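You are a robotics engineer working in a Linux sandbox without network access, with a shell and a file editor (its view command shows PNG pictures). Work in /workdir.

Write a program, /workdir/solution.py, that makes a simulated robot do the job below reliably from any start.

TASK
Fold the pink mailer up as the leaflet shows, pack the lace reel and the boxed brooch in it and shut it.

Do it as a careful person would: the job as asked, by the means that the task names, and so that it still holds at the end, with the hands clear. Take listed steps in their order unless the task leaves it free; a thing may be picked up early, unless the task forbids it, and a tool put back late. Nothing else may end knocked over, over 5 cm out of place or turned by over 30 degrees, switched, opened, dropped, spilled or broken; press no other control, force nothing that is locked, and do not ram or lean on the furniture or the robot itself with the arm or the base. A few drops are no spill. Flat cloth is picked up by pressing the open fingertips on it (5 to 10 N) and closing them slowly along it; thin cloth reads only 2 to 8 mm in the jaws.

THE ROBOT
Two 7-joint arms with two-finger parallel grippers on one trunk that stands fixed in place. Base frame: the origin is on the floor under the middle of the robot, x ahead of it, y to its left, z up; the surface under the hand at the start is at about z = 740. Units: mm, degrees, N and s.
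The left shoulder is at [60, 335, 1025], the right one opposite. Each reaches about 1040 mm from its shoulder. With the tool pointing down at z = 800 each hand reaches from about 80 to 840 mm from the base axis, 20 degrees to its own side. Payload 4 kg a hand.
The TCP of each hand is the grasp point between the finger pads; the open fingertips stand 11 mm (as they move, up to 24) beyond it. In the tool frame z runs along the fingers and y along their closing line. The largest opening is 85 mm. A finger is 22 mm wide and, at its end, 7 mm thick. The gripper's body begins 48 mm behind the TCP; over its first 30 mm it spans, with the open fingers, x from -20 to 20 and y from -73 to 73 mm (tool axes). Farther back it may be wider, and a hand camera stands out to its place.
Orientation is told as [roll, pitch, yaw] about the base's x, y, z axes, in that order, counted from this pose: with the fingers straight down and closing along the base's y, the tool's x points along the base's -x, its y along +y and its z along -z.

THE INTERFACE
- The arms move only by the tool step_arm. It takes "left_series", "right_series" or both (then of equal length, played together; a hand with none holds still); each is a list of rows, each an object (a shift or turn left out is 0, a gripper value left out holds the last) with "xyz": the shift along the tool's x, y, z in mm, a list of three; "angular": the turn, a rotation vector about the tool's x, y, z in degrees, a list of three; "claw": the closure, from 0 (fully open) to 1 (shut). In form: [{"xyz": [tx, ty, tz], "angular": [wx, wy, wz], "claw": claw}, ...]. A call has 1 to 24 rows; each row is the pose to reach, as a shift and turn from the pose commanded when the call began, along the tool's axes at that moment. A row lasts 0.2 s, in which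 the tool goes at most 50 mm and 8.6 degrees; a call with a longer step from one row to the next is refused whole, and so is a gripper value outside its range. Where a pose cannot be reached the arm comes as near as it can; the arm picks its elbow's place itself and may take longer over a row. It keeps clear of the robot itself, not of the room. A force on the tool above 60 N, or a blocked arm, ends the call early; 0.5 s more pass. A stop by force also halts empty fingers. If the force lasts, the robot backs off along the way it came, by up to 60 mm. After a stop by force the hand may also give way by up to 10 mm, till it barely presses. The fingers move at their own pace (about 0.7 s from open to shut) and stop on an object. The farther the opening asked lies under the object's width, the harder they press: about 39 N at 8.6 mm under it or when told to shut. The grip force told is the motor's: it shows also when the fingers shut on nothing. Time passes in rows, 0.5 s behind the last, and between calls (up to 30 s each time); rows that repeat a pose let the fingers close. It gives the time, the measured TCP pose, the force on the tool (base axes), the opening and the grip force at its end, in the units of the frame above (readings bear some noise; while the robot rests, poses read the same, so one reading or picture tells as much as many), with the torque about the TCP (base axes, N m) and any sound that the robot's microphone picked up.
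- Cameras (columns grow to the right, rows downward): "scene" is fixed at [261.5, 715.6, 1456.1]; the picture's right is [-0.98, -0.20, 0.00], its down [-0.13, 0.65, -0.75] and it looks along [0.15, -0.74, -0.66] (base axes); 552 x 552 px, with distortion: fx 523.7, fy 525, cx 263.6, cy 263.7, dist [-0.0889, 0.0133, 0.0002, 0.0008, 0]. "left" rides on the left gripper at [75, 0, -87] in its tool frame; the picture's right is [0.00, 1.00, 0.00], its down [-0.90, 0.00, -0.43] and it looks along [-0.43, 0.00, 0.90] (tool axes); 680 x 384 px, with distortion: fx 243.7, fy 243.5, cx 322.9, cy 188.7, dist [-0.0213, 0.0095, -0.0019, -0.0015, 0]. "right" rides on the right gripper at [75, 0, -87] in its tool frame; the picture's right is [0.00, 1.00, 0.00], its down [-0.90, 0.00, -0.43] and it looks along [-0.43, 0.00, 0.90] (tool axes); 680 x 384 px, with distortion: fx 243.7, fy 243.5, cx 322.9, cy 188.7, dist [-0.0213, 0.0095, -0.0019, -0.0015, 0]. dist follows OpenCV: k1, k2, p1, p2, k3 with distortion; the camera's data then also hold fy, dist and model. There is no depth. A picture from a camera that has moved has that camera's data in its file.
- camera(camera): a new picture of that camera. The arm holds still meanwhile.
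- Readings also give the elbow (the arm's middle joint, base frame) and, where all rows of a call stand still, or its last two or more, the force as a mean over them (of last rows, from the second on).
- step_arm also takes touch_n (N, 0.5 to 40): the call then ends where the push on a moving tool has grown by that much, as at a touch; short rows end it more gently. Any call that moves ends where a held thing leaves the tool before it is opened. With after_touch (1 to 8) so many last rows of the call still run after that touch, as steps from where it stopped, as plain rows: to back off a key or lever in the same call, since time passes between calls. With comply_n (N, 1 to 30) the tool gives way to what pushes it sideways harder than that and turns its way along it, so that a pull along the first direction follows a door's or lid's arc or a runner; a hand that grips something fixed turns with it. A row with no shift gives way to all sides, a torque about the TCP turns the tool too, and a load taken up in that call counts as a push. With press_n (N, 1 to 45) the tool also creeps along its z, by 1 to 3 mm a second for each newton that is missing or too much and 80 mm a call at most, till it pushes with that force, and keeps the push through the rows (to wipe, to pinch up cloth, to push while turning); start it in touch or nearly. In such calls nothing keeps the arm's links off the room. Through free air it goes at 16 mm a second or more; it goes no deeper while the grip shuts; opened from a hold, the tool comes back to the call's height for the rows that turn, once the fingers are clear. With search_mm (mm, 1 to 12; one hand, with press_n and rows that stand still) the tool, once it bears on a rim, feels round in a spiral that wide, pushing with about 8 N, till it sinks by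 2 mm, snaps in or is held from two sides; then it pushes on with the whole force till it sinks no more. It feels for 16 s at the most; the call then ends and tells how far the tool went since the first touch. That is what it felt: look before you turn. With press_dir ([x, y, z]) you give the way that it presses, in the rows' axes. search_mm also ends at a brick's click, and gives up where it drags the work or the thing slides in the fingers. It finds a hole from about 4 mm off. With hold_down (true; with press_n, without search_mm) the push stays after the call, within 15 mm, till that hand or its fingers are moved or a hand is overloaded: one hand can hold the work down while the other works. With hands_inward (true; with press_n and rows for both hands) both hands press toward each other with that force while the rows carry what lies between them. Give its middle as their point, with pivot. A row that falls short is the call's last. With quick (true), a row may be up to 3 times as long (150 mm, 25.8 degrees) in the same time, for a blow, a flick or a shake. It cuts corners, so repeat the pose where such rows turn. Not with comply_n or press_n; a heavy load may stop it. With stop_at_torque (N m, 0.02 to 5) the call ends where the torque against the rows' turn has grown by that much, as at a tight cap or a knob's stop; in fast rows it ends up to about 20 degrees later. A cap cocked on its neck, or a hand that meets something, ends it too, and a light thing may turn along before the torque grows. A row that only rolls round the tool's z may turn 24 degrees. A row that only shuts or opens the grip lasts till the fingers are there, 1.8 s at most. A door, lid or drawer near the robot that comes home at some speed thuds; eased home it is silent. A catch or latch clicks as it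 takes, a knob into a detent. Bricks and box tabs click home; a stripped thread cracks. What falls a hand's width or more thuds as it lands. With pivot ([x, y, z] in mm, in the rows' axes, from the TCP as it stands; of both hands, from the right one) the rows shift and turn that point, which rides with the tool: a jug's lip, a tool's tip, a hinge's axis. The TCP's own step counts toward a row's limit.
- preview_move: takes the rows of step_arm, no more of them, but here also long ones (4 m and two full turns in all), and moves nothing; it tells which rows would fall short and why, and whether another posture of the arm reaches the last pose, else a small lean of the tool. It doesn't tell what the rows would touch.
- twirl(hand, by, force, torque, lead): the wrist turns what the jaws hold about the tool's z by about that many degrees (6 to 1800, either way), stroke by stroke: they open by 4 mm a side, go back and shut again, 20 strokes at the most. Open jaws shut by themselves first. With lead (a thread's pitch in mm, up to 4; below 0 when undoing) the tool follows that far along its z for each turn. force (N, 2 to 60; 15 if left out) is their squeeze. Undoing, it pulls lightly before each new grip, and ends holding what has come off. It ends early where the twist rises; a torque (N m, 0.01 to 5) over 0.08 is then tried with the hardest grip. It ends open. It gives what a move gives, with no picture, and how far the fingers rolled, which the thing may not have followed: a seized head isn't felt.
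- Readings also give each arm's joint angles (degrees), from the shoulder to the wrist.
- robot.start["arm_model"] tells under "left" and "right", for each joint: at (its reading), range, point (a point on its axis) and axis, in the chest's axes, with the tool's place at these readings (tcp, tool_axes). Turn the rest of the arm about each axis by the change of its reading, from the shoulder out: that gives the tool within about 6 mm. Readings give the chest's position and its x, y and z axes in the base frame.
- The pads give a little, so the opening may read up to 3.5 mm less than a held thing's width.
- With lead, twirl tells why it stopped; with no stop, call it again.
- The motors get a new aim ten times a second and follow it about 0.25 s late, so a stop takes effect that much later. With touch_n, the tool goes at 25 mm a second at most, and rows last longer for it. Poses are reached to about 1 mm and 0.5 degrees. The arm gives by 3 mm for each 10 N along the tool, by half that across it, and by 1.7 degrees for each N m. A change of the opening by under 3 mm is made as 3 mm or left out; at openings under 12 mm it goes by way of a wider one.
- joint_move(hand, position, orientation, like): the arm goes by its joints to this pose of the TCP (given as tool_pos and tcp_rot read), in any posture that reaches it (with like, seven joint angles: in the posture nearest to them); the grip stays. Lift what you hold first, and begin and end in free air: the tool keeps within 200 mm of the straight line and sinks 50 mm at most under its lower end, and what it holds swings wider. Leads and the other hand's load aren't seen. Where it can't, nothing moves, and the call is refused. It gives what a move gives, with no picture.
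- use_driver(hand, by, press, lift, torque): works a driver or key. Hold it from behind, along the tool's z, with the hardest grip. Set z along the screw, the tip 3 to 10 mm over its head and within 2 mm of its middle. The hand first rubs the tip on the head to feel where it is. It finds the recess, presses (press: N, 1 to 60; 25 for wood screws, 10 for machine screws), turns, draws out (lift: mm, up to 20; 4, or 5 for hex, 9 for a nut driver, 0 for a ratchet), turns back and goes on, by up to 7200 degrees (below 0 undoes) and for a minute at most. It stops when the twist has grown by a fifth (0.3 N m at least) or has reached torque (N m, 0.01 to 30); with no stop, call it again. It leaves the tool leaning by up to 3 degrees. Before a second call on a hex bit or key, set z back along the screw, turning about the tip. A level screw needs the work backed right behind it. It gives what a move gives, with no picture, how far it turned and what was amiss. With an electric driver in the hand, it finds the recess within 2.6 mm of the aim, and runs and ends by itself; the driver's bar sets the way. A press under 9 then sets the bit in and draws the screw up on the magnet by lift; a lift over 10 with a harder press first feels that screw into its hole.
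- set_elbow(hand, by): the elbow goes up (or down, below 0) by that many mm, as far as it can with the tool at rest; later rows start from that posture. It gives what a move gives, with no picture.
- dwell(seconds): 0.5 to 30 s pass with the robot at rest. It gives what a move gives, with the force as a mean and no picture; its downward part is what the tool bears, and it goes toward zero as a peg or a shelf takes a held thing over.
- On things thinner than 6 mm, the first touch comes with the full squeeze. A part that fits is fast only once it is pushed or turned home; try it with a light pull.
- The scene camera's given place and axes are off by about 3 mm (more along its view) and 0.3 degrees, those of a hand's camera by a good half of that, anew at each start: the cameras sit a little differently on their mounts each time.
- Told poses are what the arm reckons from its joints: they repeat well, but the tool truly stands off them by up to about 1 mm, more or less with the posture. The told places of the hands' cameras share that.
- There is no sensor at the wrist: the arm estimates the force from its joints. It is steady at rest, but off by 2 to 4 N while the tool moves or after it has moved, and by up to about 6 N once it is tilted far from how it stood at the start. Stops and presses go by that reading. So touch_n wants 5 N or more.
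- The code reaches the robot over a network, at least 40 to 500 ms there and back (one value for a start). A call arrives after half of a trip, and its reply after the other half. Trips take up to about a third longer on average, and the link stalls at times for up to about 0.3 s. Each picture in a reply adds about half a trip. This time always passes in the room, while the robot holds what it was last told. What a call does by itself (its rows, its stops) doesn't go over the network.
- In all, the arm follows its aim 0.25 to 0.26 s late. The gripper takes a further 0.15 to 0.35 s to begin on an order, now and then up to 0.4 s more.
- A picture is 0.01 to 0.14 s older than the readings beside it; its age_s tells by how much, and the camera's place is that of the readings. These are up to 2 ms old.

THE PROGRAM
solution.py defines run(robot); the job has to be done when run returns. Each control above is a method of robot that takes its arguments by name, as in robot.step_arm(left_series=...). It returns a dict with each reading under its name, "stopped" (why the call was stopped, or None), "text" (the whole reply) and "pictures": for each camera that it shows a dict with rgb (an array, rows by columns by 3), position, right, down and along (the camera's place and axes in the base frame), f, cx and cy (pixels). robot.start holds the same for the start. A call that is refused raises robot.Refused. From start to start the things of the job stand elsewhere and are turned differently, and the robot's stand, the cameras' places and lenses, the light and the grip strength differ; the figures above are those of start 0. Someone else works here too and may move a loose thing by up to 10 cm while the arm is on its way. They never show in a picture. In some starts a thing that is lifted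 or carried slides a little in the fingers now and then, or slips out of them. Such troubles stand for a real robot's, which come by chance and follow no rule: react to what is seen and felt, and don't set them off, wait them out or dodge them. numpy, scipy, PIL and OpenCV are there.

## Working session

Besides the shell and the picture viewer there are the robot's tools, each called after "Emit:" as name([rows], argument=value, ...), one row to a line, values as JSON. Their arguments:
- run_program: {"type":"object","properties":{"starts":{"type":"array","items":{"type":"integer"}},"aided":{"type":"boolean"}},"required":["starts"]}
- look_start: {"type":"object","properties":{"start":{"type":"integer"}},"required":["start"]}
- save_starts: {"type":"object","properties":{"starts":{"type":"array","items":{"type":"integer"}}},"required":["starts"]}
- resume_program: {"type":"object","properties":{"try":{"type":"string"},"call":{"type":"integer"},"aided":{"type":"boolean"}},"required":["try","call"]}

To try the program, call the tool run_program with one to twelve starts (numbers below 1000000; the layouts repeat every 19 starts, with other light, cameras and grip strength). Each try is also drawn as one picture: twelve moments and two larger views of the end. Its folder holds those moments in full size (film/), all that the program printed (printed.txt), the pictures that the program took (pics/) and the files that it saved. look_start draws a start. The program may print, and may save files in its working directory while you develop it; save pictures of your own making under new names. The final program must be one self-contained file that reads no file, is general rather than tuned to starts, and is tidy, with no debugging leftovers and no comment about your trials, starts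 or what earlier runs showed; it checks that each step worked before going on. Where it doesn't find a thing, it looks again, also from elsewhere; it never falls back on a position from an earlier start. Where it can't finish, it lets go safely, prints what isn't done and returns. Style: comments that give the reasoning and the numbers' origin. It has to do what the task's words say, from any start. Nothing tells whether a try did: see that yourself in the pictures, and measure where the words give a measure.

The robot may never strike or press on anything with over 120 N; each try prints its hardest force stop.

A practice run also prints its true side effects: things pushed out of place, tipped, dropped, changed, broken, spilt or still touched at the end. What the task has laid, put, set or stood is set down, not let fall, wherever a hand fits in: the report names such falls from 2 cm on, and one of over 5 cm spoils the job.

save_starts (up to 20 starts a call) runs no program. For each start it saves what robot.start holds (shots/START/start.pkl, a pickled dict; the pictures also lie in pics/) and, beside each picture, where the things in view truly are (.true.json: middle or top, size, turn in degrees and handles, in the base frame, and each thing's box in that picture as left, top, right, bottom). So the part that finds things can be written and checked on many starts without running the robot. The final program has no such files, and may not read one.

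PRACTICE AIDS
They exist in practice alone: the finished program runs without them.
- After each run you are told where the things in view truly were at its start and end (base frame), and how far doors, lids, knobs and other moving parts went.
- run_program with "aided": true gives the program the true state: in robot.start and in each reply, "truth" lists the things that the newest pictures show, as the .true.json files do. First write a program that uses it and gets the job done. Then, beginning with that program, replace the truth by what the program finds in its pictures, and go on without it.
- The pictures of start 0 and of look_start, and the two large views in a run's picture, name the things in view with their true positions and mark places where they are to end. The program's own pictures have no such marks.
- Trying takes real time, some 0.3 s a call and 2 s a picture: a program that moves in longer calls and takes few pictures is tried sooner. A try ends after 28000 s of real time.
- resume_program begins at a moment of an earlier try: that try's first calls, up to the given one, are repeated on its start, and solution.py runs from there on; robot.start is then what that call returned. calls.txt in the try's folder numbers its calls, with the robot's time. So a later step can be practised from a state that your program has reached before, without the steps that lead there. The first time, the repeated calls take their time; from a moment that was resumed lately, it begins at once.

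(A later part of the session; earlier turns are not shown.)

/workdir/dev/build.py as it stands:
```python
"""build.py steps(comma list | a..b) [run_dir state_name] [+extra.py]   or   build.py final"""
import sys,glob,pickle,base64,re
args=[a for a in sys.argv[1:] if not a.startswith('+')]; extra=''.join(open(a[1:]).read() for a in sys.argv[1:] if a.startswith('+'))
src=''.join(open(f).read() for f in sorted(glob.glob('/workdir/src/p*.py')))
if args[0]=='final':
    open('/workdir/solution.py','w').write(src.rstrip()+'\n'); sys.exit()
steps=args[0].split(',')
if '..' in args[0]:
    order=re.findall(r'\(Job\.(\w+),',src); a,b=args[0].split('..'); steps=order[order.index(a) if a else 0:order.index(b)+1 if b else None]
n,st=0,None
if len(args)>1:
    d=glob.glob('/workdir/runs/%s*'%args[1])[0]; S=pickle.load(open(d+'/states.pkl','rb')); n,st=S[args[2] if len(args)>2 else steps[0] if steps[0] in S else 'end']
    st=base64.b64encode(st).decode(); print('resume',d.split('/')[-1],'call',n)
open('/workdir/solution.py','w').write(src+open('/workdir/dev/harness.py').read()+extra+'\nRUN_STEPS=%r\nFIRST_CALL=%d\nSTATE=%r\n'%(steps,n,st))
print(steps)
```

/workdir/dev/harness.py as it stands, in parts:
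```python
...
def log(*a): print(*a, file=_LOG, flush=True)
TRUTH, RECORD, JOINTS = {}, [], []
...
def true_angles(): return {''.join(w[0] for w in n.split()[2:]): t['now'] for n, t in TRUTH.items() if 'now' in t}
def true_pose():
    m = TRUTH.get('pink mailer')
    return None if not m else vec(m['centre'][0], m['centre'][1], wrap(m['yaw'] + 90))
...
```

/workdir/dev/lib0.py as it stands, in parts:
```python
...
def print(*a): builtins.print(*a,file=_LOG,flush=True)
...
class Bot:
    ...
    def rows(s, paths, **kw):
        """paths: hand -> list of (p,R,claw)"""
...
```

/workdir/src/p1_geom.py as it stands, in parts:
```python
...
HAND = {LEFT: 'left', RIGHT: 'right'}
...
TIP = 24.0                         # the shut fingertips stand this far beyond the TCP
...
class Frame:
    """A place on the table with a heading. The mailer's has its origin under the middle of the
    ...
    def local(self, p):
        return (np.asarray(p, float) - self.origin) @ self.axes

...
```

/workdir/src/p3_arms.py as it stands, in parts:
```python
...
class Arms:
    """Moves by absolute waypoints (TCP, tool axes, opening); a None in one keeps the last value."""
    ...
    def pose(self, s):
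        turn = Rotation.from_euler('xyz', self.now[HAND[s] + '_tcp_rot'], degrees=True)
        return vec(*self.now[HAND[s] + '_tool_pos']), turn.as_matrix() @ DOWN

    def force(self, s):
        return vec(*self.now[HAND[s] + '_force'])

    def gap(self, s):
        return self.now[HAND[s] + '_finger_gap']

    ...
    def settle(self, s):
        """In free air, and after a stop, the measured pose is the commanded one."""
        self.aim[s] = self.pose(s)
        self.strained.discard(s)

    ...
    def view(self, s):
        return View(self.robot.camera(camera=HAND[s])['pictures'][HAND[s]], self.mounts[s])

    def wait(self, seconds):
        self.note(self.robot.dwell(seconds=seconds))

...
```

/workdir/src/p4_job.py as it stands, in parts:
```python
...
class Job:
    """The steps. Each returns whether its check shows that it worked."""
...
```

```bash
cd /workdir; sed -n '136,181p' runs/073_start42/calls.txt | tr '\n' ';'; echo; ls runs/073_start42/pics | grep png | tail -14 | tr '\n' ' '; ls runs/073_start42/film; python - <<'E'
from PIL import Image
import glob
F=sorted(glob.glob('/workdir/runs/073_start42/pics/*.png'))[-7:-1]
W=Image.new('RGB',(680*2,384*3))
for i,f in enumerate(F): W.paste(Image.open(f).convert('RGB'),(680*(i%2),384*(i//2))); print(f[-14:])
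W.save('/workdir/m1.png')
E
```

```text
136 336.7 s camera;137 340.3 s step_arm;138 341.9 s step_arm;139 343.3 s step_arm;140 345.8 s step_arm;141 346.3 s camera;142 350.4 s step_arm;143 351.4 s step_arm;144 353.9 s joint_move;145 354.3 s camera;146 354.9 s camera;147 358.3 s step_arm;148 360.8 s step_arm;149 362.3 s step_arm;150 364.0 s step_arm;151 367.1 s step_arm;152 369.4 s step_arm;153 372.3 s step_arm;154 374.6 s step_arm;155 376.1 s step_arm;156 377.7 s step_arm;157 379.8 s step_arm;158 383.2 s step_arm;159 385.6 s dwell;160 388.1 s step_arm;161 390.4 s step_arm;162 390.9 s camera;163 393.8 s step_arm;164 397.7 s step_arm;165 400.8 s step_arm;166 402.7 s step_arm;167 403.8 s step_arm;168 405.8 s step_arm;169 406.2 s camera;170 407.5 s step_arm;171 409.4 s step_arm;172 411.3 s step_arm;173 413.5 s step_arm;174 415.5 s step_arm;175 419.4 s dwell;176 421.1 s step_arm;177 425.9 s step_arm;178 429.8 s dwell;179 430.2 s camera;180 430.8 s camera;181 433.0 s step_arm;
148_left.png 150_right.png 156_left.png 159_right.png 161_right.png 164_right.png 166_left.png 171_right.png 176_left.png 177_right.png 194_right.png 202_right.png 213_left.png 214_right.png 00_0s.png
01_42s.png
02_70s.png
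03_98s.png
04_121s.png
05_149s.png
06_180s.png
07_213s.png
08_253s.png
09_315s.png
10_372s.png
11_433s.png
/171_right.png
s/176_left.png
/177_right.png
/194_right.png
/202_right.png
s/213_left.png
```

View /workdir/m1.png

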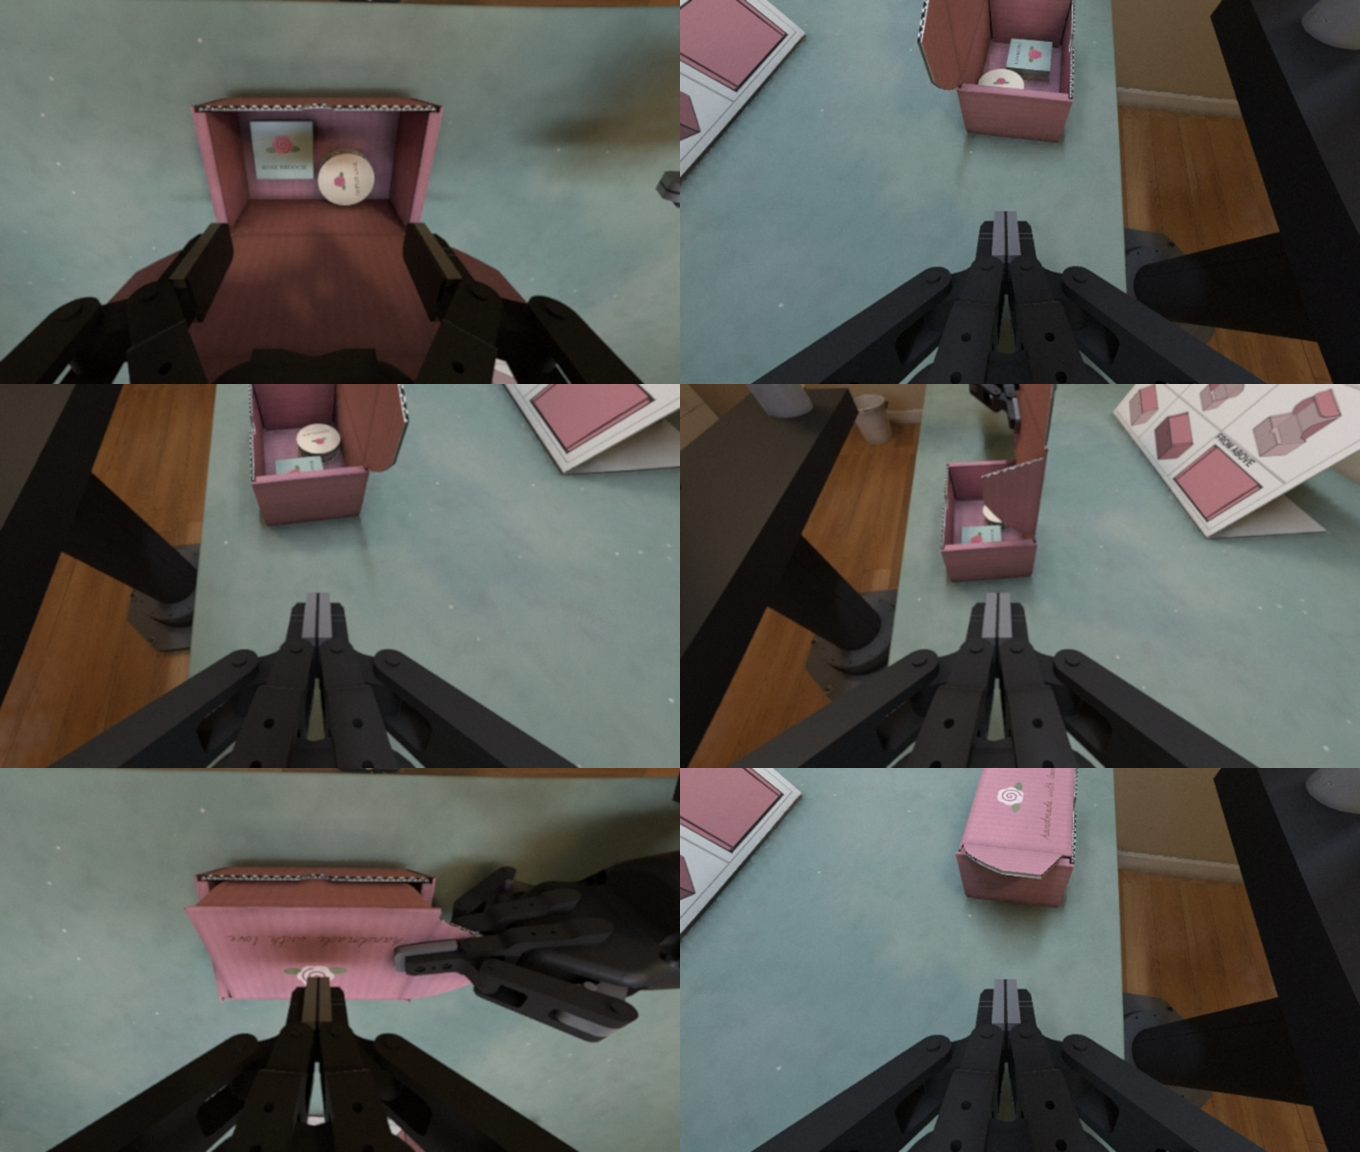

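```bash
cd /workdir && python dev/build.py .. >/dev/null; echo ok
```

```text
ok
```

Emit:
run_program(starts=[42], aided=true)

```text
start 42: the program ran to its end; ended at 444 s after 189 calls; force stops 0; side effects: none; picture: runs/074_start42/film.png
truly, at the start (base frame, mm): pink mailer middle [507.0, -117.0, 741.0], turned -54.0 degrees; lace reel middle [497.0, 167.0, 749.0], turned -171.0 degrees; pink mailer inside top [510.0, -114.0, 743.0], turned -54.0 degrees; boxed brooch middle [546.0, -477.0, 749.0], turned 76.0 degrees; pink mailer left lid wing middle [584.0, 57.0, 741.0], turned to 0.0 degrees (shut 90.0, open 0.0); pink mailer left back ear middle [513.0, 14.0, 741.0], turned to 0.0 degrees (shut 90.0, open 0.0); pink mailer left wall top middle [419.0, 5.0, 741.0], turned to -0.0 degrees (shut 90.0, open 0.0); pink mailer lid middle [640.0, -20.0, 741.0], turned to -0.0 degrees (shut 90.0, open 0.0); pink mailer left outer wall middle [440.0, -24.0, 741.0], turned to -0.0 degrees (shut 90.0, open 0.0); pink mailer right front ear middle [501.0, -248.0, 741.0], turned to -0.0 degrees (shut 90.0, open 0.0); pink mailer back wall middle [575.0, -68.0, 741.0], turned to -0.0 degrees (shut 90.0, open 0.0); pink mailer left inner wall middle [399.0, 32.0, 741.0], turned to -0.0 degrees (shut 90.0, open 0.0); pink mailer tuck flap middle [703.0, 25.0, 741.0], turned to -0.0 degrees (shut 90.0, open 0.0); pink mailer right inner wall middle [615.0, -265.0, 741.0], turned to -0.0 degrees (shut 90.0, open 0.0); pink mailer right wall top middle [595.0, -238.0, 741.0], turned to -0.0 degrees (shut 90.0, open 0.0); pink mailer right outer wall middle [575.0, -210.0, 741.0], turned to -0.0 degrees (shut 90.0, open 0.0)
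truly, at the end (base frame, mm): pink mailer left wall top middle [503.0, -44.0, 804.0], turned to 93.4 degrees (shut 90.0, open 0.0); pink mailer right wall top middle [498.0, -204.0, 804.0], turned to 94.0 degrees (shut 90.0, open 0.0); pink mailer left outer wall middle [503.0, -40.0, 773.0], turned to 89.6 degrees (shut 90.0, open 0.0); pink mailer right outer wall middle [498.0, -207.0, 773.0], turned to 89.6 degrees (shut 90.0, open 0.0); pink mailer left inner wall middle [502.0, -47.0, 773.0], turned to 85.9 degrees (shut 90.0, open 0.0); pink mailer left lid wing middle [504.0, -57.0, 780.0], turned to 103.3 degrees (shut 90.0, open 0.0); pink mailer right lid wing middle [500.0, -194.0, 779.0], turned to 95.5 degrees (shut 90.0, open 0.0); pink mailer right inner wall middle [498.0, -200.0, 773.0], turned to 85.4 degrees (shut 90.0, open 0.0); pink mailer lid middle [500.0, -124.0, 802.0], turned to 91.5 degrees (shut 90.0, open 0.0); pink mailer front wall middle [448.0, -122.0, 773.0], turned to 89.2 degrees (shut 90.0, open 0.0); pink mailer tuck flap middle [451.0, -122.0, 772.0], turned to 88.1 degrees (shut 90.0, open 0.0); pink mailer back wall middle [551.0, -125.0, 773.0], turned to 91.1 degrees (shut 90.0, open 0.0)
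truly, parts that move: pink mailer left lid wing turns from 90 (shut) to 0 (open) degrees: 0 at the start, 0 to 172 on the way, 103.3 at the end; pink mailer left back ear turns from 90 (shut) to 0 (open) degrees: 0 at the start, -0.9 to 163.1 on the way, 89.5 at the end; pink mailer left wall top turns from 90 (shut) to 0 (open) degrees: -0 at the start, -0.2 to 98.7 on the way, 93.4 at the end; pink mailer lid turns from 90 (shut) to 0 (open) degrees: -0 at the start, -0 to 91.5 on the way, 91.5 at the end; pink mailer left outer wall turns from 90 (shut) to 0 (open) degrees: -0 at the start, -0 to 90.4 on the way, 89.6 at the end; pink mailer right front ear turns from 90 (shut) to 0 (open) degrees: -0 at the start, -37.8 to 161 on the way, 89.4 at the end; pink mailer back wall turns from 90 (shut) to 0 (open) degrees: -0 at the start, -0 to 91.2 on the way, 91.1 at the end; pink mailer left inner wall turns from 90 (shut) to 0 (open) degrees: -0 at the start, -0 to 102 on the way, 85.9 at the end
```

```bash
cd /workdir && dev/S 074 | cut -c1-220; sed -n '/== second_raise/,/== fold_wing/p' runs/074_start42/log.txt | cut -c1-170
```

```text
# 074_start42
  sights 0,-0,0/333 -0,0,-0/179 -2,3,0/105 -1,-0,0/163 -0,1,0/105 -0,1,1/122 -1,1,-0/168 -0,1,-1/96 0,1,0/88 -1,1,-0/143 -2,1,0/155
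  18 t66 take_posture:625 l F1,-2,0 e0 g0 J[ 32  30 -13  66   6  85 136] r F0,2,0 e1 g0
  !! REFUSED joint_move it found no way there; nothing moved left [ 460.    1. 1055.]
  36 t117 take_posture:625 l F0,0,-1 e208 g0 J[ 32   8  42 107 144 -76 -24] r F-4,-1,29 e7 g0 [474 -147 4 t0]
  grip z27.1 G14
  !! first_roll did not work
  !! second_roll did not work
  109 t285 take_posture:625 l F0,0,1 e1 g0 J[ 22  44  30 117  93 -69 -28] r F0,2,9 e3 g3
  151 t367 take_posture:625 l F-1,0,-2 e1 g0 J[ 22  44  30 116  93 -70 -28] r F-2,0,1 e1 g0
  173 t414 swing:1388 l F1,3,7 e4 g6 r F-2,0,0 e0 g0 [506 -150 -1 t0] bw=91 l=63 tf=108
      lace reel true [20.1 26.7 12. ] -173.0 0 
      boxed brooch true [ -9.8 -33.4  12. ] 89.0 0 
  ALL DONE bw=91 fw=89 l=92 lbe=90 lfe=89 liw=86 llw=103 low=90 lwt=93 rbe=90 rfe=89 riw=85 rlw=96 row=90 rwt=94 tf=88
== second_raise done; call 101; frame [ 500.7 -150.7   -0.4] err [-0.3  1.3 -0.4]
102 t265 roll_side:1139 l F0,1,0 e2 g0    
103 t268 roll_side:1141 l F0,0,0 e1 g50  low=45  
104 t270 roll_side:1143 l F0,2,0 e1 g50  lfe=90 liw=4 low=90 lwt=56  
105 t273 roll_side:1145 l F0,-2,4 e3 g34 [502 -152 0 t0] liw=49 lwt=99  
106 t276 roll_side:1146 l F-1,-4,4 e3 g15 [502 -150 0 t0] lbe=89 liw=99 lwt=74  
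107 t279 roll_side:1148 l F-1,-2,1 e2 g30  liw=102 lwt=77  
!! second_roll did not work
108 t282 roll_side:1139 l F-1,1,-1 e2 g0    
109 t285 take_posture:625 l F0,0,1 e1 g0 J[ 22  44  30 117  93 -69 -28] r F0,2,9 e3 g3    
110 t288 roll_side:1141 l F0,1,1 e1 g50  liw=100 lwt=79  
111 t291 roll_side:1143 l F-1,1,0 e0 g50 [502 -151 0 t0]   
112 t294 roll_side:1145 l F0,0,0 e0 g34  liw=97 lwt=82 HEARD click 
113 t296 roll_side:1146 l F1,-3,2 e1 g10 [502 -152 -1 t0]   
114 t299 roll_side:1148 l F-1,0,0 e1 g30 [502 -152 0 t0]   
115 t300 roll_side:1150 l F-1,0,-1 e1 g0    
116 t303 roll_side:1151 l F-4,0,15 e4 g0 z91.3 G9  liw=87 lwt=92  
117 t304 roll_side:1154 l F0,0,0 e9 g0    
== second_roll done; call 117; frame [ 500.7 -150.7   -0.4] err [-1.3  1.3 -0.4]
118 t306 let_go_of_bo:1181 r F0,1,0 e1 g35    
119 t310 let_go_of_bo:1182 l F-1,1,-1 e1 g0 r F-2,0,1 e1 g0    
   sight [-0.7  1.1 -0.5] +- [0.3 0.3 0.2] n168 l 1(1) low 89(90) row 90(90)
== let_go_of_box done; call 121; frame [ 501.3 -150.9   -0.5] err [-0.7  1.1 -0.5]
122 t315 pick_up:1243 l F-1,-1,1 e1 g85    
   fit round 0.86 [497. 168.   0.] [497.0, 167.0, 749.0]
124 t317 <genexpr>:1250 l F-1,-2,1 e1 g85    
126 t320 <genexpr>:1250 l F0,-2,1 e1 g85    
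128 t323 pick_up:1253 l F0,-2,1 e1 g53    
   sight [-0.1  1.1 -1.1] +- [0.5 0.4 0.4] n96 
130 t327 pack:1282 l F1,-1,-1 e1 g53    
131 t329 pack:1285 l F0,-2,2 e1 g53    
132 t330 pack:1291 l F1,-2,0 e1 g62    
133 t333 pack:1292 l F-1,-2,0 e1 g85    
   fit round 0.91 [ 522.3 -123.9    0. ] [522.0, -125.0, 752.0]
135 t338 pack:1296 l F0,1,-1 e2 g0    
== pack_reel done; call 135; frame [ 501.3 -150.9   -0.5] err [-0.7  1.1 -0.5]
    lace reel true [20. 27. 12.] -171.0 0 seen [20.8 27.2  0. ] 0.0
    boxed brooch true [  44. -325.    9.] 76.0 0 seen [  45.5 -328.7    0. ] -15.0
136 t341 pick_up:1243 r F-1,1,1 e0 g85    
   fit square 0.82 [ 545. -477.  -15.] [546.0, -477.0, 749.0]
138 t343 <genexpr>:1250 r F0,0,-1 e1 g85    
140 t346 <genexpr>:1250 r F-1,0,-1 e1 g85    
142 t349 pick_up:1253 r F-1,0,-1 e1 g54    
   sight [0.  1.1 0.2] +- [0.5 0.4 0.4] n88 
144 t353 pack:1282 r F-1,0,-1 e0 g54    
145 t355 pack:1285 r F-1,-1,0 e1 g54    
146 t356 pack:1291 r F-1,-1,0 e0 g62    
147 t358 pack:1292 r F-1,0,-1 e1 g85    
   fit square 0.91 [ 491.3 -183.9   -1. ] [492.0, -184.0, 752.0]
149 t363 pack:1296 r F-2,1,1 e1 g0    
== pack_brooch done; call 149; frame [ 501.3 -150.9   -0.5] err [-0.7  1.1 -0.5]
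    lace reel true [20. 27. 12.] -171.0 0 seen [20.8 27.2  0. ] 0.0
    boxed brooch true [-10. -32.  12.] 90.0 0 seen [ -9.7 -33.1   0. ] -1.0
150 t364 hold_lid:1315 l F0,0,0 e1 g0 r F-2,0,1 e1 g0    
151 t367 take_posture:625 l F-1,0,-2 e1 g0 J[ 22  44  30 116  93 -70 -28] r F-2,0,1 e1 g0    
   sight [-0.6  1.3 -0.3] +- [0.3 0.3 0.2] n143 l 1(1)
154 t370 hold_lid:1323 r F-2,2,0 e1 g36    
155 t373 hold_lid:1324 r F-2,2,0 e1 g3    
156 t374 hold_lid:1328 r F-3,1,12 e1 g3 z118.5 G15 [502 -152 0 t1]   
== hold_lid done; call 156; frame [ 501.4 -150.7   -0.3] err [-0.6  1.3 -0.3]
157 t376 hold_wing:1338 l F0,2,0 e1 g0 [502 -152 0 t0]   
158 t379 swing_flap:1056 l F0,2,-1 e1 g0 [500 -153 1 t0] llw=137 rlw=2  
159 t382 swing_flap:1060 l F0,1,0 e1 g0 [501 -152 1 t0] llw=71  
160 t385 hold_wing:1340 l F-1,2,-1 e1 g51 [501 -152 0 t1] llw=119  
161 t388 hold_wing:1341 l F0,-2,1 e1 g6 [502 -151 -1 t0] llw=172 rlw=-0  
162 t389 hold_wing:1346 l F-2,2,12 e1 g6 z130.5 G20 [503 -151 -1 t1]   
== hold_wing done; call 162; frame [ 501.4 -150.7   -0.3] err [-1.6  0.3  0.7]
163 t390 fold_wing:1354 r F-3,2,0 e3 g30  l=2  
164 t392 fold_wing:1355 r F-4,1,2 e1 g30    
165 t395 swing_flap:1056 r F-5,0,1 e0 g0 [500 -149 -3 t2] rlw=170  
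166 t398 swing_flap:1059 l F0,1,12 e4 g6 r F-4,1,0 e0 g0    
167 t400 swing_flap:1060 r F-4,3,0 e1 g0 [500 -149 -3 t1] rlw=96  
168 t402 fold_wing:1358 r F-2,0,1 e1 g0    
   creases rlw 96(96)
== fold_wing done; call 169; frame [ 501.4 -150.7   -0.3] err [ 1.4 -1.7  2.7]
```

```bash
cd /workdir && ls runs/073_start42/pics | grep png | tr '\n' ' '; python - <<'E'
from PIL import Image,ImageDraw
import glob
F=[f for f in sorted(glob.glob('/workdir/runs/073_start42/pics/*.png'))]
F=[f for f in F if 95<int(f.split('/')[-1][:3])<170][:15]
W=Image.new('RGB',(453*3,256*5))
for i,f in enumerate(F):
    im=Image.open(f).convert('RGB').resize((453,256)); ImageDraw.Draw(im).text((4,4),f.split('/')[-1],fill='yellow'); W.paste(im,(453*(i%3),256*(i//3)))
W.save('/workdir/m1.png')
E
grep -n "" runs/073_start42/calls.txt | cut -d: -f2 | sed -n '60,136p' | sed 's/ s step_arm//;s/ s / /' | tr '\n' ';'
```

```text
000_left.png 000_right.png 000_scene.png 008_left.png 009_right.png 012_left.png 013_right.png 016_left.png 017_right.png 020_left.png 021_right.png 033_left.png 034_right.png 050_left.png 062_right.png 072_right.png 082_right.png 100_left.png 110_left.png 120_left.png 141_left.png 142_right.png 144_left.png 146_left.png 148_left.png 150_right.png 156_left.png 159_right.png 161_right.png 164_right.png 166_left.png 171_right.png 176_left.png 177_right.png 194_right.png 202_right.png 213_left.png 214_right.png 60 175.8;61 180.1;62 182.3;63 182.7 camera;64 184.3;65 187.8;66 190.9;67 193.4;68 196.2;69 198.2;70 199.6;71 202.2;72 203.4;73 208.1;74 210.4;75 211.9;76 213.4;77 215.9;78 216.4 camera;79 218.2 joint_move;80 222.9;81 224.3 dwell;82 227.5;83 231.8;84 233.2 dwell;85 235.7;86 237.1;87 237.6 camera;88 240.5;89 242.8;90 243.9;91 245.6;92 247.1;93 251.2;94 253.4;95 253.9 camera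;96 255.3;97 259.0;98 261.4;99 264.4;100 266.8;101 268.8;102 272.5;103 276.0;104 279.1;105 281.8;106 284.1;107 286.8;108 288.4;109 290.9;110 292.2;111 293.7;112 298.0;113 298.4 camera;114 299.1 camera;115 303.3;116 303.6 camera;117 305.2;118 305.6 camera;119 307.8;120 308.3 camera;121 310.9;122 311.3 camera;123 315.4;124 316.8;125 318.3;126 320.7;127 321.1 camera;128 325.1;129 328.3;130 328.7 camera;131 330.4;132 330.9 camera;133 333.2;134 333.6 camera;135 336.2;136 336.7 camera;
```

View /workdir/m1.png

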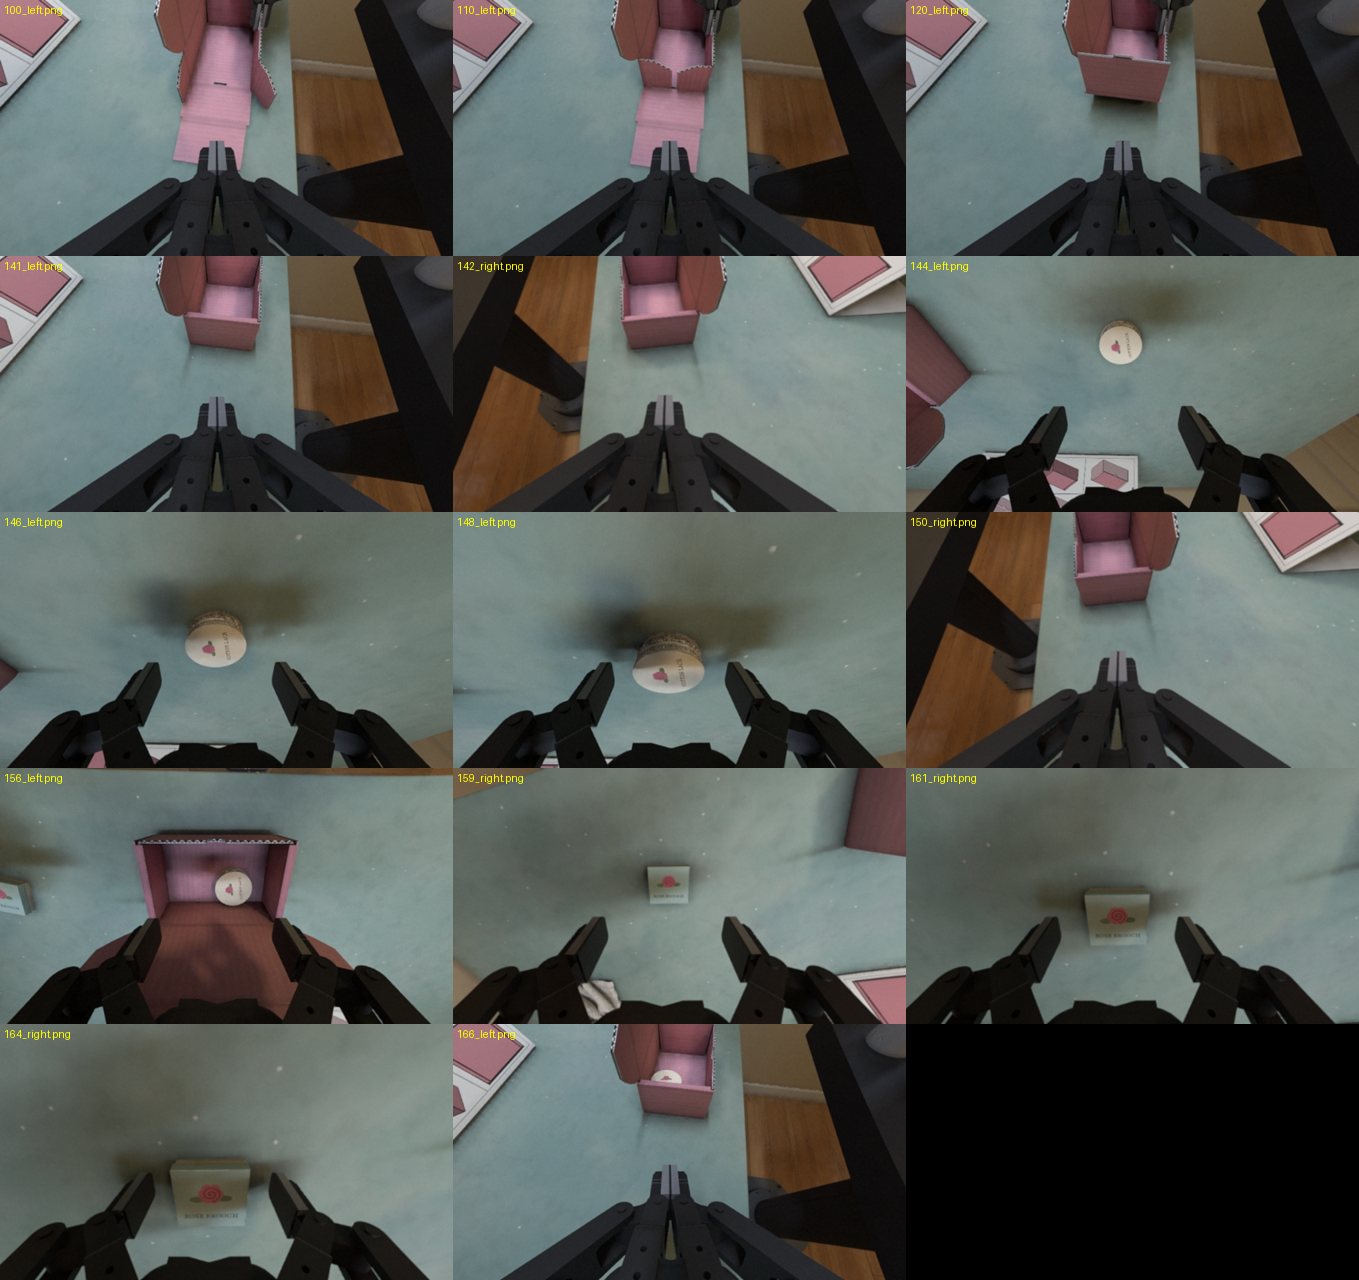

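```bash
cd /workdir && cat > dev/x2.py <<'E'
_restore = restore
def restore(job, d):
    _restore(job, d)
    for s in HAND: job.arms.settle(s)
E
cat > dev/x3.py <<'E'
_mv = Arms.play
def play(self, rows, **o):
    if not any(f.name == 'swing_flap' for f in traceback.extract_stack()): return _mv(self, rows, **o)
    n = max(map(len, rows.values()))
    for i in range(0, n, 2): _mv(self, {s: r[i:i + 2] for s, r in rows.items()}, **o)
    return True
Arms.play = play
E
python dev/build.py hold_lid,hold_wing 074_start42 +dev/x2.py
```

```text
resume 074_start42 call 149
['hold_lid', 'hold_wing']
```

Emit:
resume_program(try="073_start42", call=144, aided=true)

```text
start 42: the program ran to its end; ended at 378 s after 12 calls; force stops 0; side effects: mailer lid is still touched; mailer right dust is still touched; mailer left dust is still touched; picture: runs/075_start42/film.png
truly, at the start (base frame, mm): pink mailer middle [507.0, -117.0, 741.0], turned -54.0 degrees; lace reel middle [497.0, 167.0, 749.0], turned -171.0 degrees; pink mailer inside top [510.0, -114.0, 743.0], turned -54.0 degrees; boxed brooch middle [546.0, -477.0, 749.0], turned 76.0 degrees; pink mailer left lid wing middle [584.0, 57.0, 741.0], turned to 0.0 degrees (shut 90.0, open 0.0); pink mailer left back ear middle [513.0, 14.0, 741.0], turned to 0.0 degrees (shut 90.0, open 0.0); pink mailer left wall top middle [419.0, 5.0, 741.0], turned to -0.0 degrees (shut 90.0, open 0.0); pink mailer lid middle [640.0, -20.0, 741.0], turned to -0.0 degrees (shut 90.0, open 0.0); pink mailer left outer wall middle [440.0, -24.0, 741.0], turned to -0.0 degrees (shut 90.0, open 0.0); pink mailer right front ear middle [501.0, -248.0, 741.0], turned to -0.0 degrees (shut 90.0, open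 0.0); pink mailer back wall middle [575.0, -68.0, 741.0], turned to -0.0 degrees (shut 90.0, open 0.0); pink mailer left inner wall middle [399.0, 32.0, 741.0], turned to -0.0 degrees (shut 90.0, open 0.0); pink mailer tuck flap middle [703.0, 25.0, 741.0], turned to -0.0 degrees (shut 90.0, open 0.0); pink mailer right inner wall middle [615.0, -265.0, 741.0], turned to -0.0 degrees (shut 90.0, open 0.0); pink mailer right wall top middle [595.0, -238.0, 741.0], turned to -0.0 degrees (shut 90.0, open 0.0); pink mailer right outer wall middle [575.0, -210.0, 741.0], turned to -0.0 degrees (shut 90.0, open 0.0)
truly, at the end (base frame, mm): pink mailer middle [505.0, -154.0, 742.0], turned -89.0 degrees; lace reel middle [525.0, -128.0, 752.0], turned -170.0 degrees; pink mailer inside top [509.0, -154.0, 744.0], turned -89.0 degrees; boxed brooch middle [498.0, -187.0, 753.0], turned 91.0 degrees; pink mailer right lid wing middle [560.0, -248.0, 854.0], turned to -0.2 degrees (shut 90.0, open 0.0); pink mailer left lid wing middle [554.0, -104.0, 854.0], turned to 172.0 degrees (shut 90.0, open 0.0); pink mailer right wall top middle [508.0, -234.0, 805.0], turned to 94.4 degrees (shut 90.0, open 0.0); pink mailer lid middle [558.0, -153.0, 854.0], turned to 1.1 degrees (shut 90.0, open 0.0); pink mailer left wall top middle [504.0, -74.0, 805.0], turned to 91.9 degrees (shut 90.0, open 0.0); pink mailer right back ear middle [536.0, -234.0, 772.0], turned to 89.4 degrees (shut 90.0, open 0.0); pink mailer tuck flap middle [558.0, -153.0, 932.0], turned to -0.0 degrees (shut 90.0, open 0.0); pink mailer right outer wall middle [507.0, -238.0, 774.0], turned to 89.6 degrees (shut 90.0, open 0.0); pink mailer right inner wall middle [507.0, -230.0, 774.0], turned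 to 85.0 degrees (shut 90.0, open 0.0); pink mailer left inner wall middle [504.0, -78.0, 774.0], turned to 87.4 degrees (shut 90.0, open 0.0); pink mailer left outer wall middle [504.0, -71.0, 774.0], turned to 89.6 degrees (shut 90.0, open 0.0); pink mailer right front ear middle [478.0, -235.0, 773.0], turned to 89.4 degrees (shut 90.0, open 0.0)
truly, parts that move: pink mailer left lid wing turns from 90 (shut) to 0 (open) degrees: 0 at the start, 0 to 172 on the way, 172 at the end; pink mailer left back ear turns from 90 (shut) to 0 (open) degrees: 0 at the start, -2.1 to 163.1 on the way, 89.4 at the end; pink mailer left wall top turns from 90 (shut) to 0 (open) degrees: -0 at the start, -0.2 to 99.2 on the way, 91.9 at the end; pink mailer lid turns from 90 (shut) to 0 (open) degrees: -0 at the start, -0 to 1.1 on the way, 1.1 at the end; pink mailer left outer wall turns from 90 (shut) to 0 (open) degrees: -0 at the start, -0 to 90.4 on the way, 89.6 at the end; pink mailer right front ear turns from 90 (shut) to 0 (open) degrees: -0 at the start, -38.3 to 162 on the way, 89.4 at the end; pink mailer back wall turns from 90 (shut) to 0 (open) degrees: -0 at the start, -0 to 90.8 on the way, 89.6 at the end; pink mailer left inner wall turns from 90 (shut) to 0 (open) degrees: -0 at the start, -0 to 104.1 on the way, 87.4 at the end
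```

```bash
cd /workdir && dev/L 075
```

```text
/workdir/runs/075_start42
150 t355 hold_lid:1315 l F-1,0,0 e1 g0 r F-2,1,1 e0 g0 [505 -155 1 t0] lbe=89 lfe=89 liw=87 low=90 lwt=92 rbe=89 rfe=89 riw=85 row=90 rwt=94  
   sight [-0.5  1.1  0.2] +- [0.3 0.3 0.2] n154 l 1(nan)
153 t359 hold_lid:1323 r F-2,1,2 e1 g36  bw=89 fw=90  
154 t361 hold_lid:1324 r F-2,2,2 e1 g3    
155 t363 hold_lid:1328 r F-2,0,11 e1 g3 z118.7 G15    
156 t364 hold_wing:1338 l F-1,1,0 e0 g0    
157 t368 swing_flap:1056 l F-2,2,0 e2 g0 [503 -156 3 t0] llw=137 rlw=2  
158 t370 swing_flap:1060 l F1,0,0 e0 g0 [504 -156 2 t0] llw=72  
159 t373 hold_wing:1340 l F-1,2,-2 e1 g50  llw=120  
160 t376 hold_wing:1341 l F-1,-1,0 e1 g6 [505 -154 1 t0] llw=172 rlw=-0  
161 t377 hold_wing:1346 l F-3,1,13 e1 g6 z131.1 G19 [505 -154 1 t1]   
ALL DONE bw=90 fw=90 l=1 lbe=89 lfe=89 liw=87 llw=172 low=90 lwt=92 rbe=89 rfe=89 riw=85 rlw=-0 row=90 rwt=94 tf=-0
```

```bash
cd /workdir && cat > dev/x4.py <<'E'
def peek(self):
    a = self.arms
    log(a.now['text'][:900])
    a.wait(0.5)
    for s in HAND:
        a.view(s); p, R = a.pose(s)
        log(s, 'tip', Frame(*true_pose()).local(p + R[:, 2] * TIP), 'F', a.force(s), 'gap', a.gap(s))
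    self.arms.robot.camera(camera='scene'); a.wait(0.5)
    log(true_pose(), TRUTH['pink mailer'].get('tilt'), true_angles())
    return True
Job.peek = peek
E
python dev/build.py peek 074_start42 hold_wing +dev/x2.py +dev/x4.py
```

```text
resume 074_start42 call 156
['peek']
```

Emit:
resume_program(try="073_start42", call=151, aided=true)

```text
start 42: the program ran to its end; ended at 372 s after 5 calls; force stops 0; side effects: mailer lid is still touched; mailer right dust is still touched; mailer left dust is still touched; picture: runs/076_start42/film.png
truly, at the start (base frame, mm): pink mailer middle [507.0, -117.0, 741.0], turned -54.0 degrees; lace reel middle [497.0, 167.0, 749.0], turned -171.0 degrees; pink mailer inside top [510.0, -114.0, 743.0], turned -54.0 degrees; boxed brooch middle [546.0, -477.0, 749.0], turned 76.0 degrees; pink mailer left lid wing middle [584.0, 57.0, 741.0], turned to 0.0 degrees (shut 90.0, open 0.0); pink mailer left back ear middle [513.0, 14.0, 741.0], turned to 0.0 degrees (shut 90.0, open 0.0); pink mailer left wall top middle [419.0, 5.0, 741.0], turned to -0.0 degrees (shut 90.0, open 0.0); pink mailer lid middle [640.0, -20.0, 741.0], turned to -0.0 degrees (shut 90.0, open 0.0); pink mailer left outer wall middle [440.0, -24.0, 741.0], turned to -0.0 degrees (shut 90.0, open 0.0); pink mailer right front ear middle [501.0, -248.0, 741.0], turned to -0.0 degrees (shut 90.0, open 0.0); pink mailer back wall middle [575.0, -68.0, 741.0], turned to -0.0 degrees (shut 90.0, open 0.0); pink mailer left inner wall middle [399.0, 32.0, 741.0], turned to -0.0 degrees (shut 90.0, open 0.0); pink mailer tuck flap middle [703.0, 25.0, 741.0], turned to -0.0 degrees (shut 90.0, open 0.0); pink mailer right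 inner wall middle [615.0, -265.0, 741.0], turned to -0.0 degrees (shut 90.0, open 0.0); pink mailer right wall top middle [595.0, -238.0, 741.0], turned to -0.0 degrees (shut 90.0, open 0.0); pink mailer right outer wall middle [575.0, -210.0, 741.0], turned to -0.0 degrees (shut 90.0, open 0.0)
truly, at the end (base frame, mm): pink mailer middle [492.0, -189.0, 742.0], turned -73.0 degrees; lace reel middle [503.0, -158.0, 752.0], turned -155.0 degrees; pink mailer inside top [495.0, -188.0, 743.0], turned -73.0 degrees; boxed brooch middle [493.0, -223.0, 753.0], turned 106.0 degrees; pink mailer right lid wing middle [564.0, -265.0, 854.0], turned to 17.1 degrees (shut 90.0, open 0.0); pink mailer left lid wing middle [507.0, -86.0, 854.0], turned to 21.4 degrees (shut 90.0, open 0.0); pink mailer right wall top middle [516.0, -265.0, 805.0], turned to 94.5 degrees (shut 90.0, open 0.0); pink mailer lid middle [543.0, -173.0, 854.0], turned to -0.1 degrees (shut 90.0, open 0.0); pink mailer left wall top middle [468.0, -112.0, 805.0], turned to 92.0 degrees (shut 90.0, open 0.0); pink mailer left back ear middle [496.0, -104.0, 772.0], turned to 89.4 degrees (shut 90.0, open 0.0); pink mailer right outer wall middle [516.0, -268.0, 774.0], turned to 89.6 degrees (shut 90.0, open 0.0); pink mailer right inner wall middle [514.0, -262.0, 774.0], turned to 84.9 degrees (shut 90.0, open 0.0); pink mailer left outer wall middle [467.0, -109.0, 774.0], turned to 89.6 degrees (shut 90.0, open 0.0); pink mailer tuck flap middle [544.0, -172.0, 932.0], turned to -0.0 degrees (shut 90.0, open 0.0); pink mailer left inner wall middle [469.0, -116.0, 774.0], turned to 87.4 degrees (shut 90.0, open 0.0); pink mailer right front ear middle [488.0, -274.0, 772.0], turned to 89.4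 degrees (shut 90.0, open 0.0)
truly, parts that move: pink mailer left lid wing turns from 90 (shut) to 0 (open) degrees: 0 at the start, 0 to 21.4 on the way, 21.4 at the end; pink mailer left back ear turns from 90 (shut) to 0 (open) degrees: 0 at the start, 0 to 89.4 on the way, 89.4 at the end; pink mailer left wall top turns from 90 (shut) to 0 (open) degrees: -0 at the start, -0 to 92 on the way, 92 at the end; pink mailer lid turns from 90 (shut) to 0 (open) degrees: -0 at the start, -0.1 to 1 on the way, -0.1 at the end; pink mailer left outer wall turns from 90 (shut) to 0 (open) degrees: -0 at the start, -0 to 89.6 on the way, 89.6 at the end; pink mailer right front ear turns from 90 (shut) to 0 (open) degrees: -0 at the start, -0 to 89.4 on the way, 89.4 at the end; pink mailer back wall turns from 90 (shut) to 0 (open) degrees: -0 at the start, -0 to 89.5 on the way, 89.5 at the end; pink mailer left inner wall turns from 90 (shut) to 0 (open) degrees: -0 at the start, -0 to 87.4 on the way, 87.4 at the end
```

```bash
cd /workdir && dev/L 076; ls runs/076*/pics | grep png | tail -4
```

```text
/workdir/runs/076_start42
time: 367.1
left_tool_pos: [518.2, -71.2, 861.6]
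left_tcp_rot: [0.2, 80.0, 107.3]
left_force: [-6.6, 28.0, 3.4]
left_ft_torque: [-0.59, 0.13, -0.4]
left_finger_gap: 0.0
left_finger_force: 14.8
left_joint angles: [22.2, 61.1, 7.8, 116.1, 55.2, -83.9, -6.5]
left_elbow: [402.9, 196.1, 1227.9]
right_tool_pos: [562.6, -253.0, 859.8]
right_tcp_rot: [2.2, 79.9, -87.5]
right_force: [3.5, -20.3, 9.3]
right_still pressing with: 9.8
right_ft_torque: [0.54, 0.08, -0.51]
right_finger_gap: 6.4
right_finger_force: 19.1
right_joint angles: [-20.7, 68.0, 6.6, 80.8, 112.3, -97.9, -26.0]
right_elbow: [423.0, -473.0, 1181.9]
left joints allow a turn about the tool's z of: [220.0, -340.0]
chest position: [-0.3, 0.2, 1024.9]
chest axes: [[1.0, 0.0, 0.0003], [0.0, 1.0, -0.0002], [-0.0003, 0.0002, 1.0]]
157 t368 peek:1618 l F-7,28,3 e0 g0 r F4,-20,9 e0 g6 [491 -189 17 t1] lbe=89 liw=87 llw=21 low=90 lwt=92 rbe=89 riw=85 rlw=17 row=90 rwt=94  
1 tip [ 60.5  80.8 117.5] F [-6.6 27.8  3.3] gap 0.0
-1 tip [ 56.5 -59.6 115.6] F [  3.5 -20.2   9.2] gap 6.4
161 t372 peek:1622 l F-6,27,3 e0 g0 r F4,-20,9 e0 g6 [492 -189 17 t1] rfe=89  
[ 492. -189.   17.] 1 {'rlw': 17.1, 'llw': 21.3, 'rwt': 94.5, 'l': -0.1, 'lwt': 92.0, 'rbe': 89.4, 'lbe': 89.4, 'row': 89.6, 'riw': 84.9, 'low': 89.6, 'tf': -0.0, 'liw': 87.4, 'rfe': 89.4}
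ALL DONE l=-0 lbe=89 liw=87 llw=21 low=90 lwt=92 rbe=89 rfe=89 riw=85 rlw=17 row=90 rwt=94 tf=-0
187_left.png
188_right.png
189_scene.png
```

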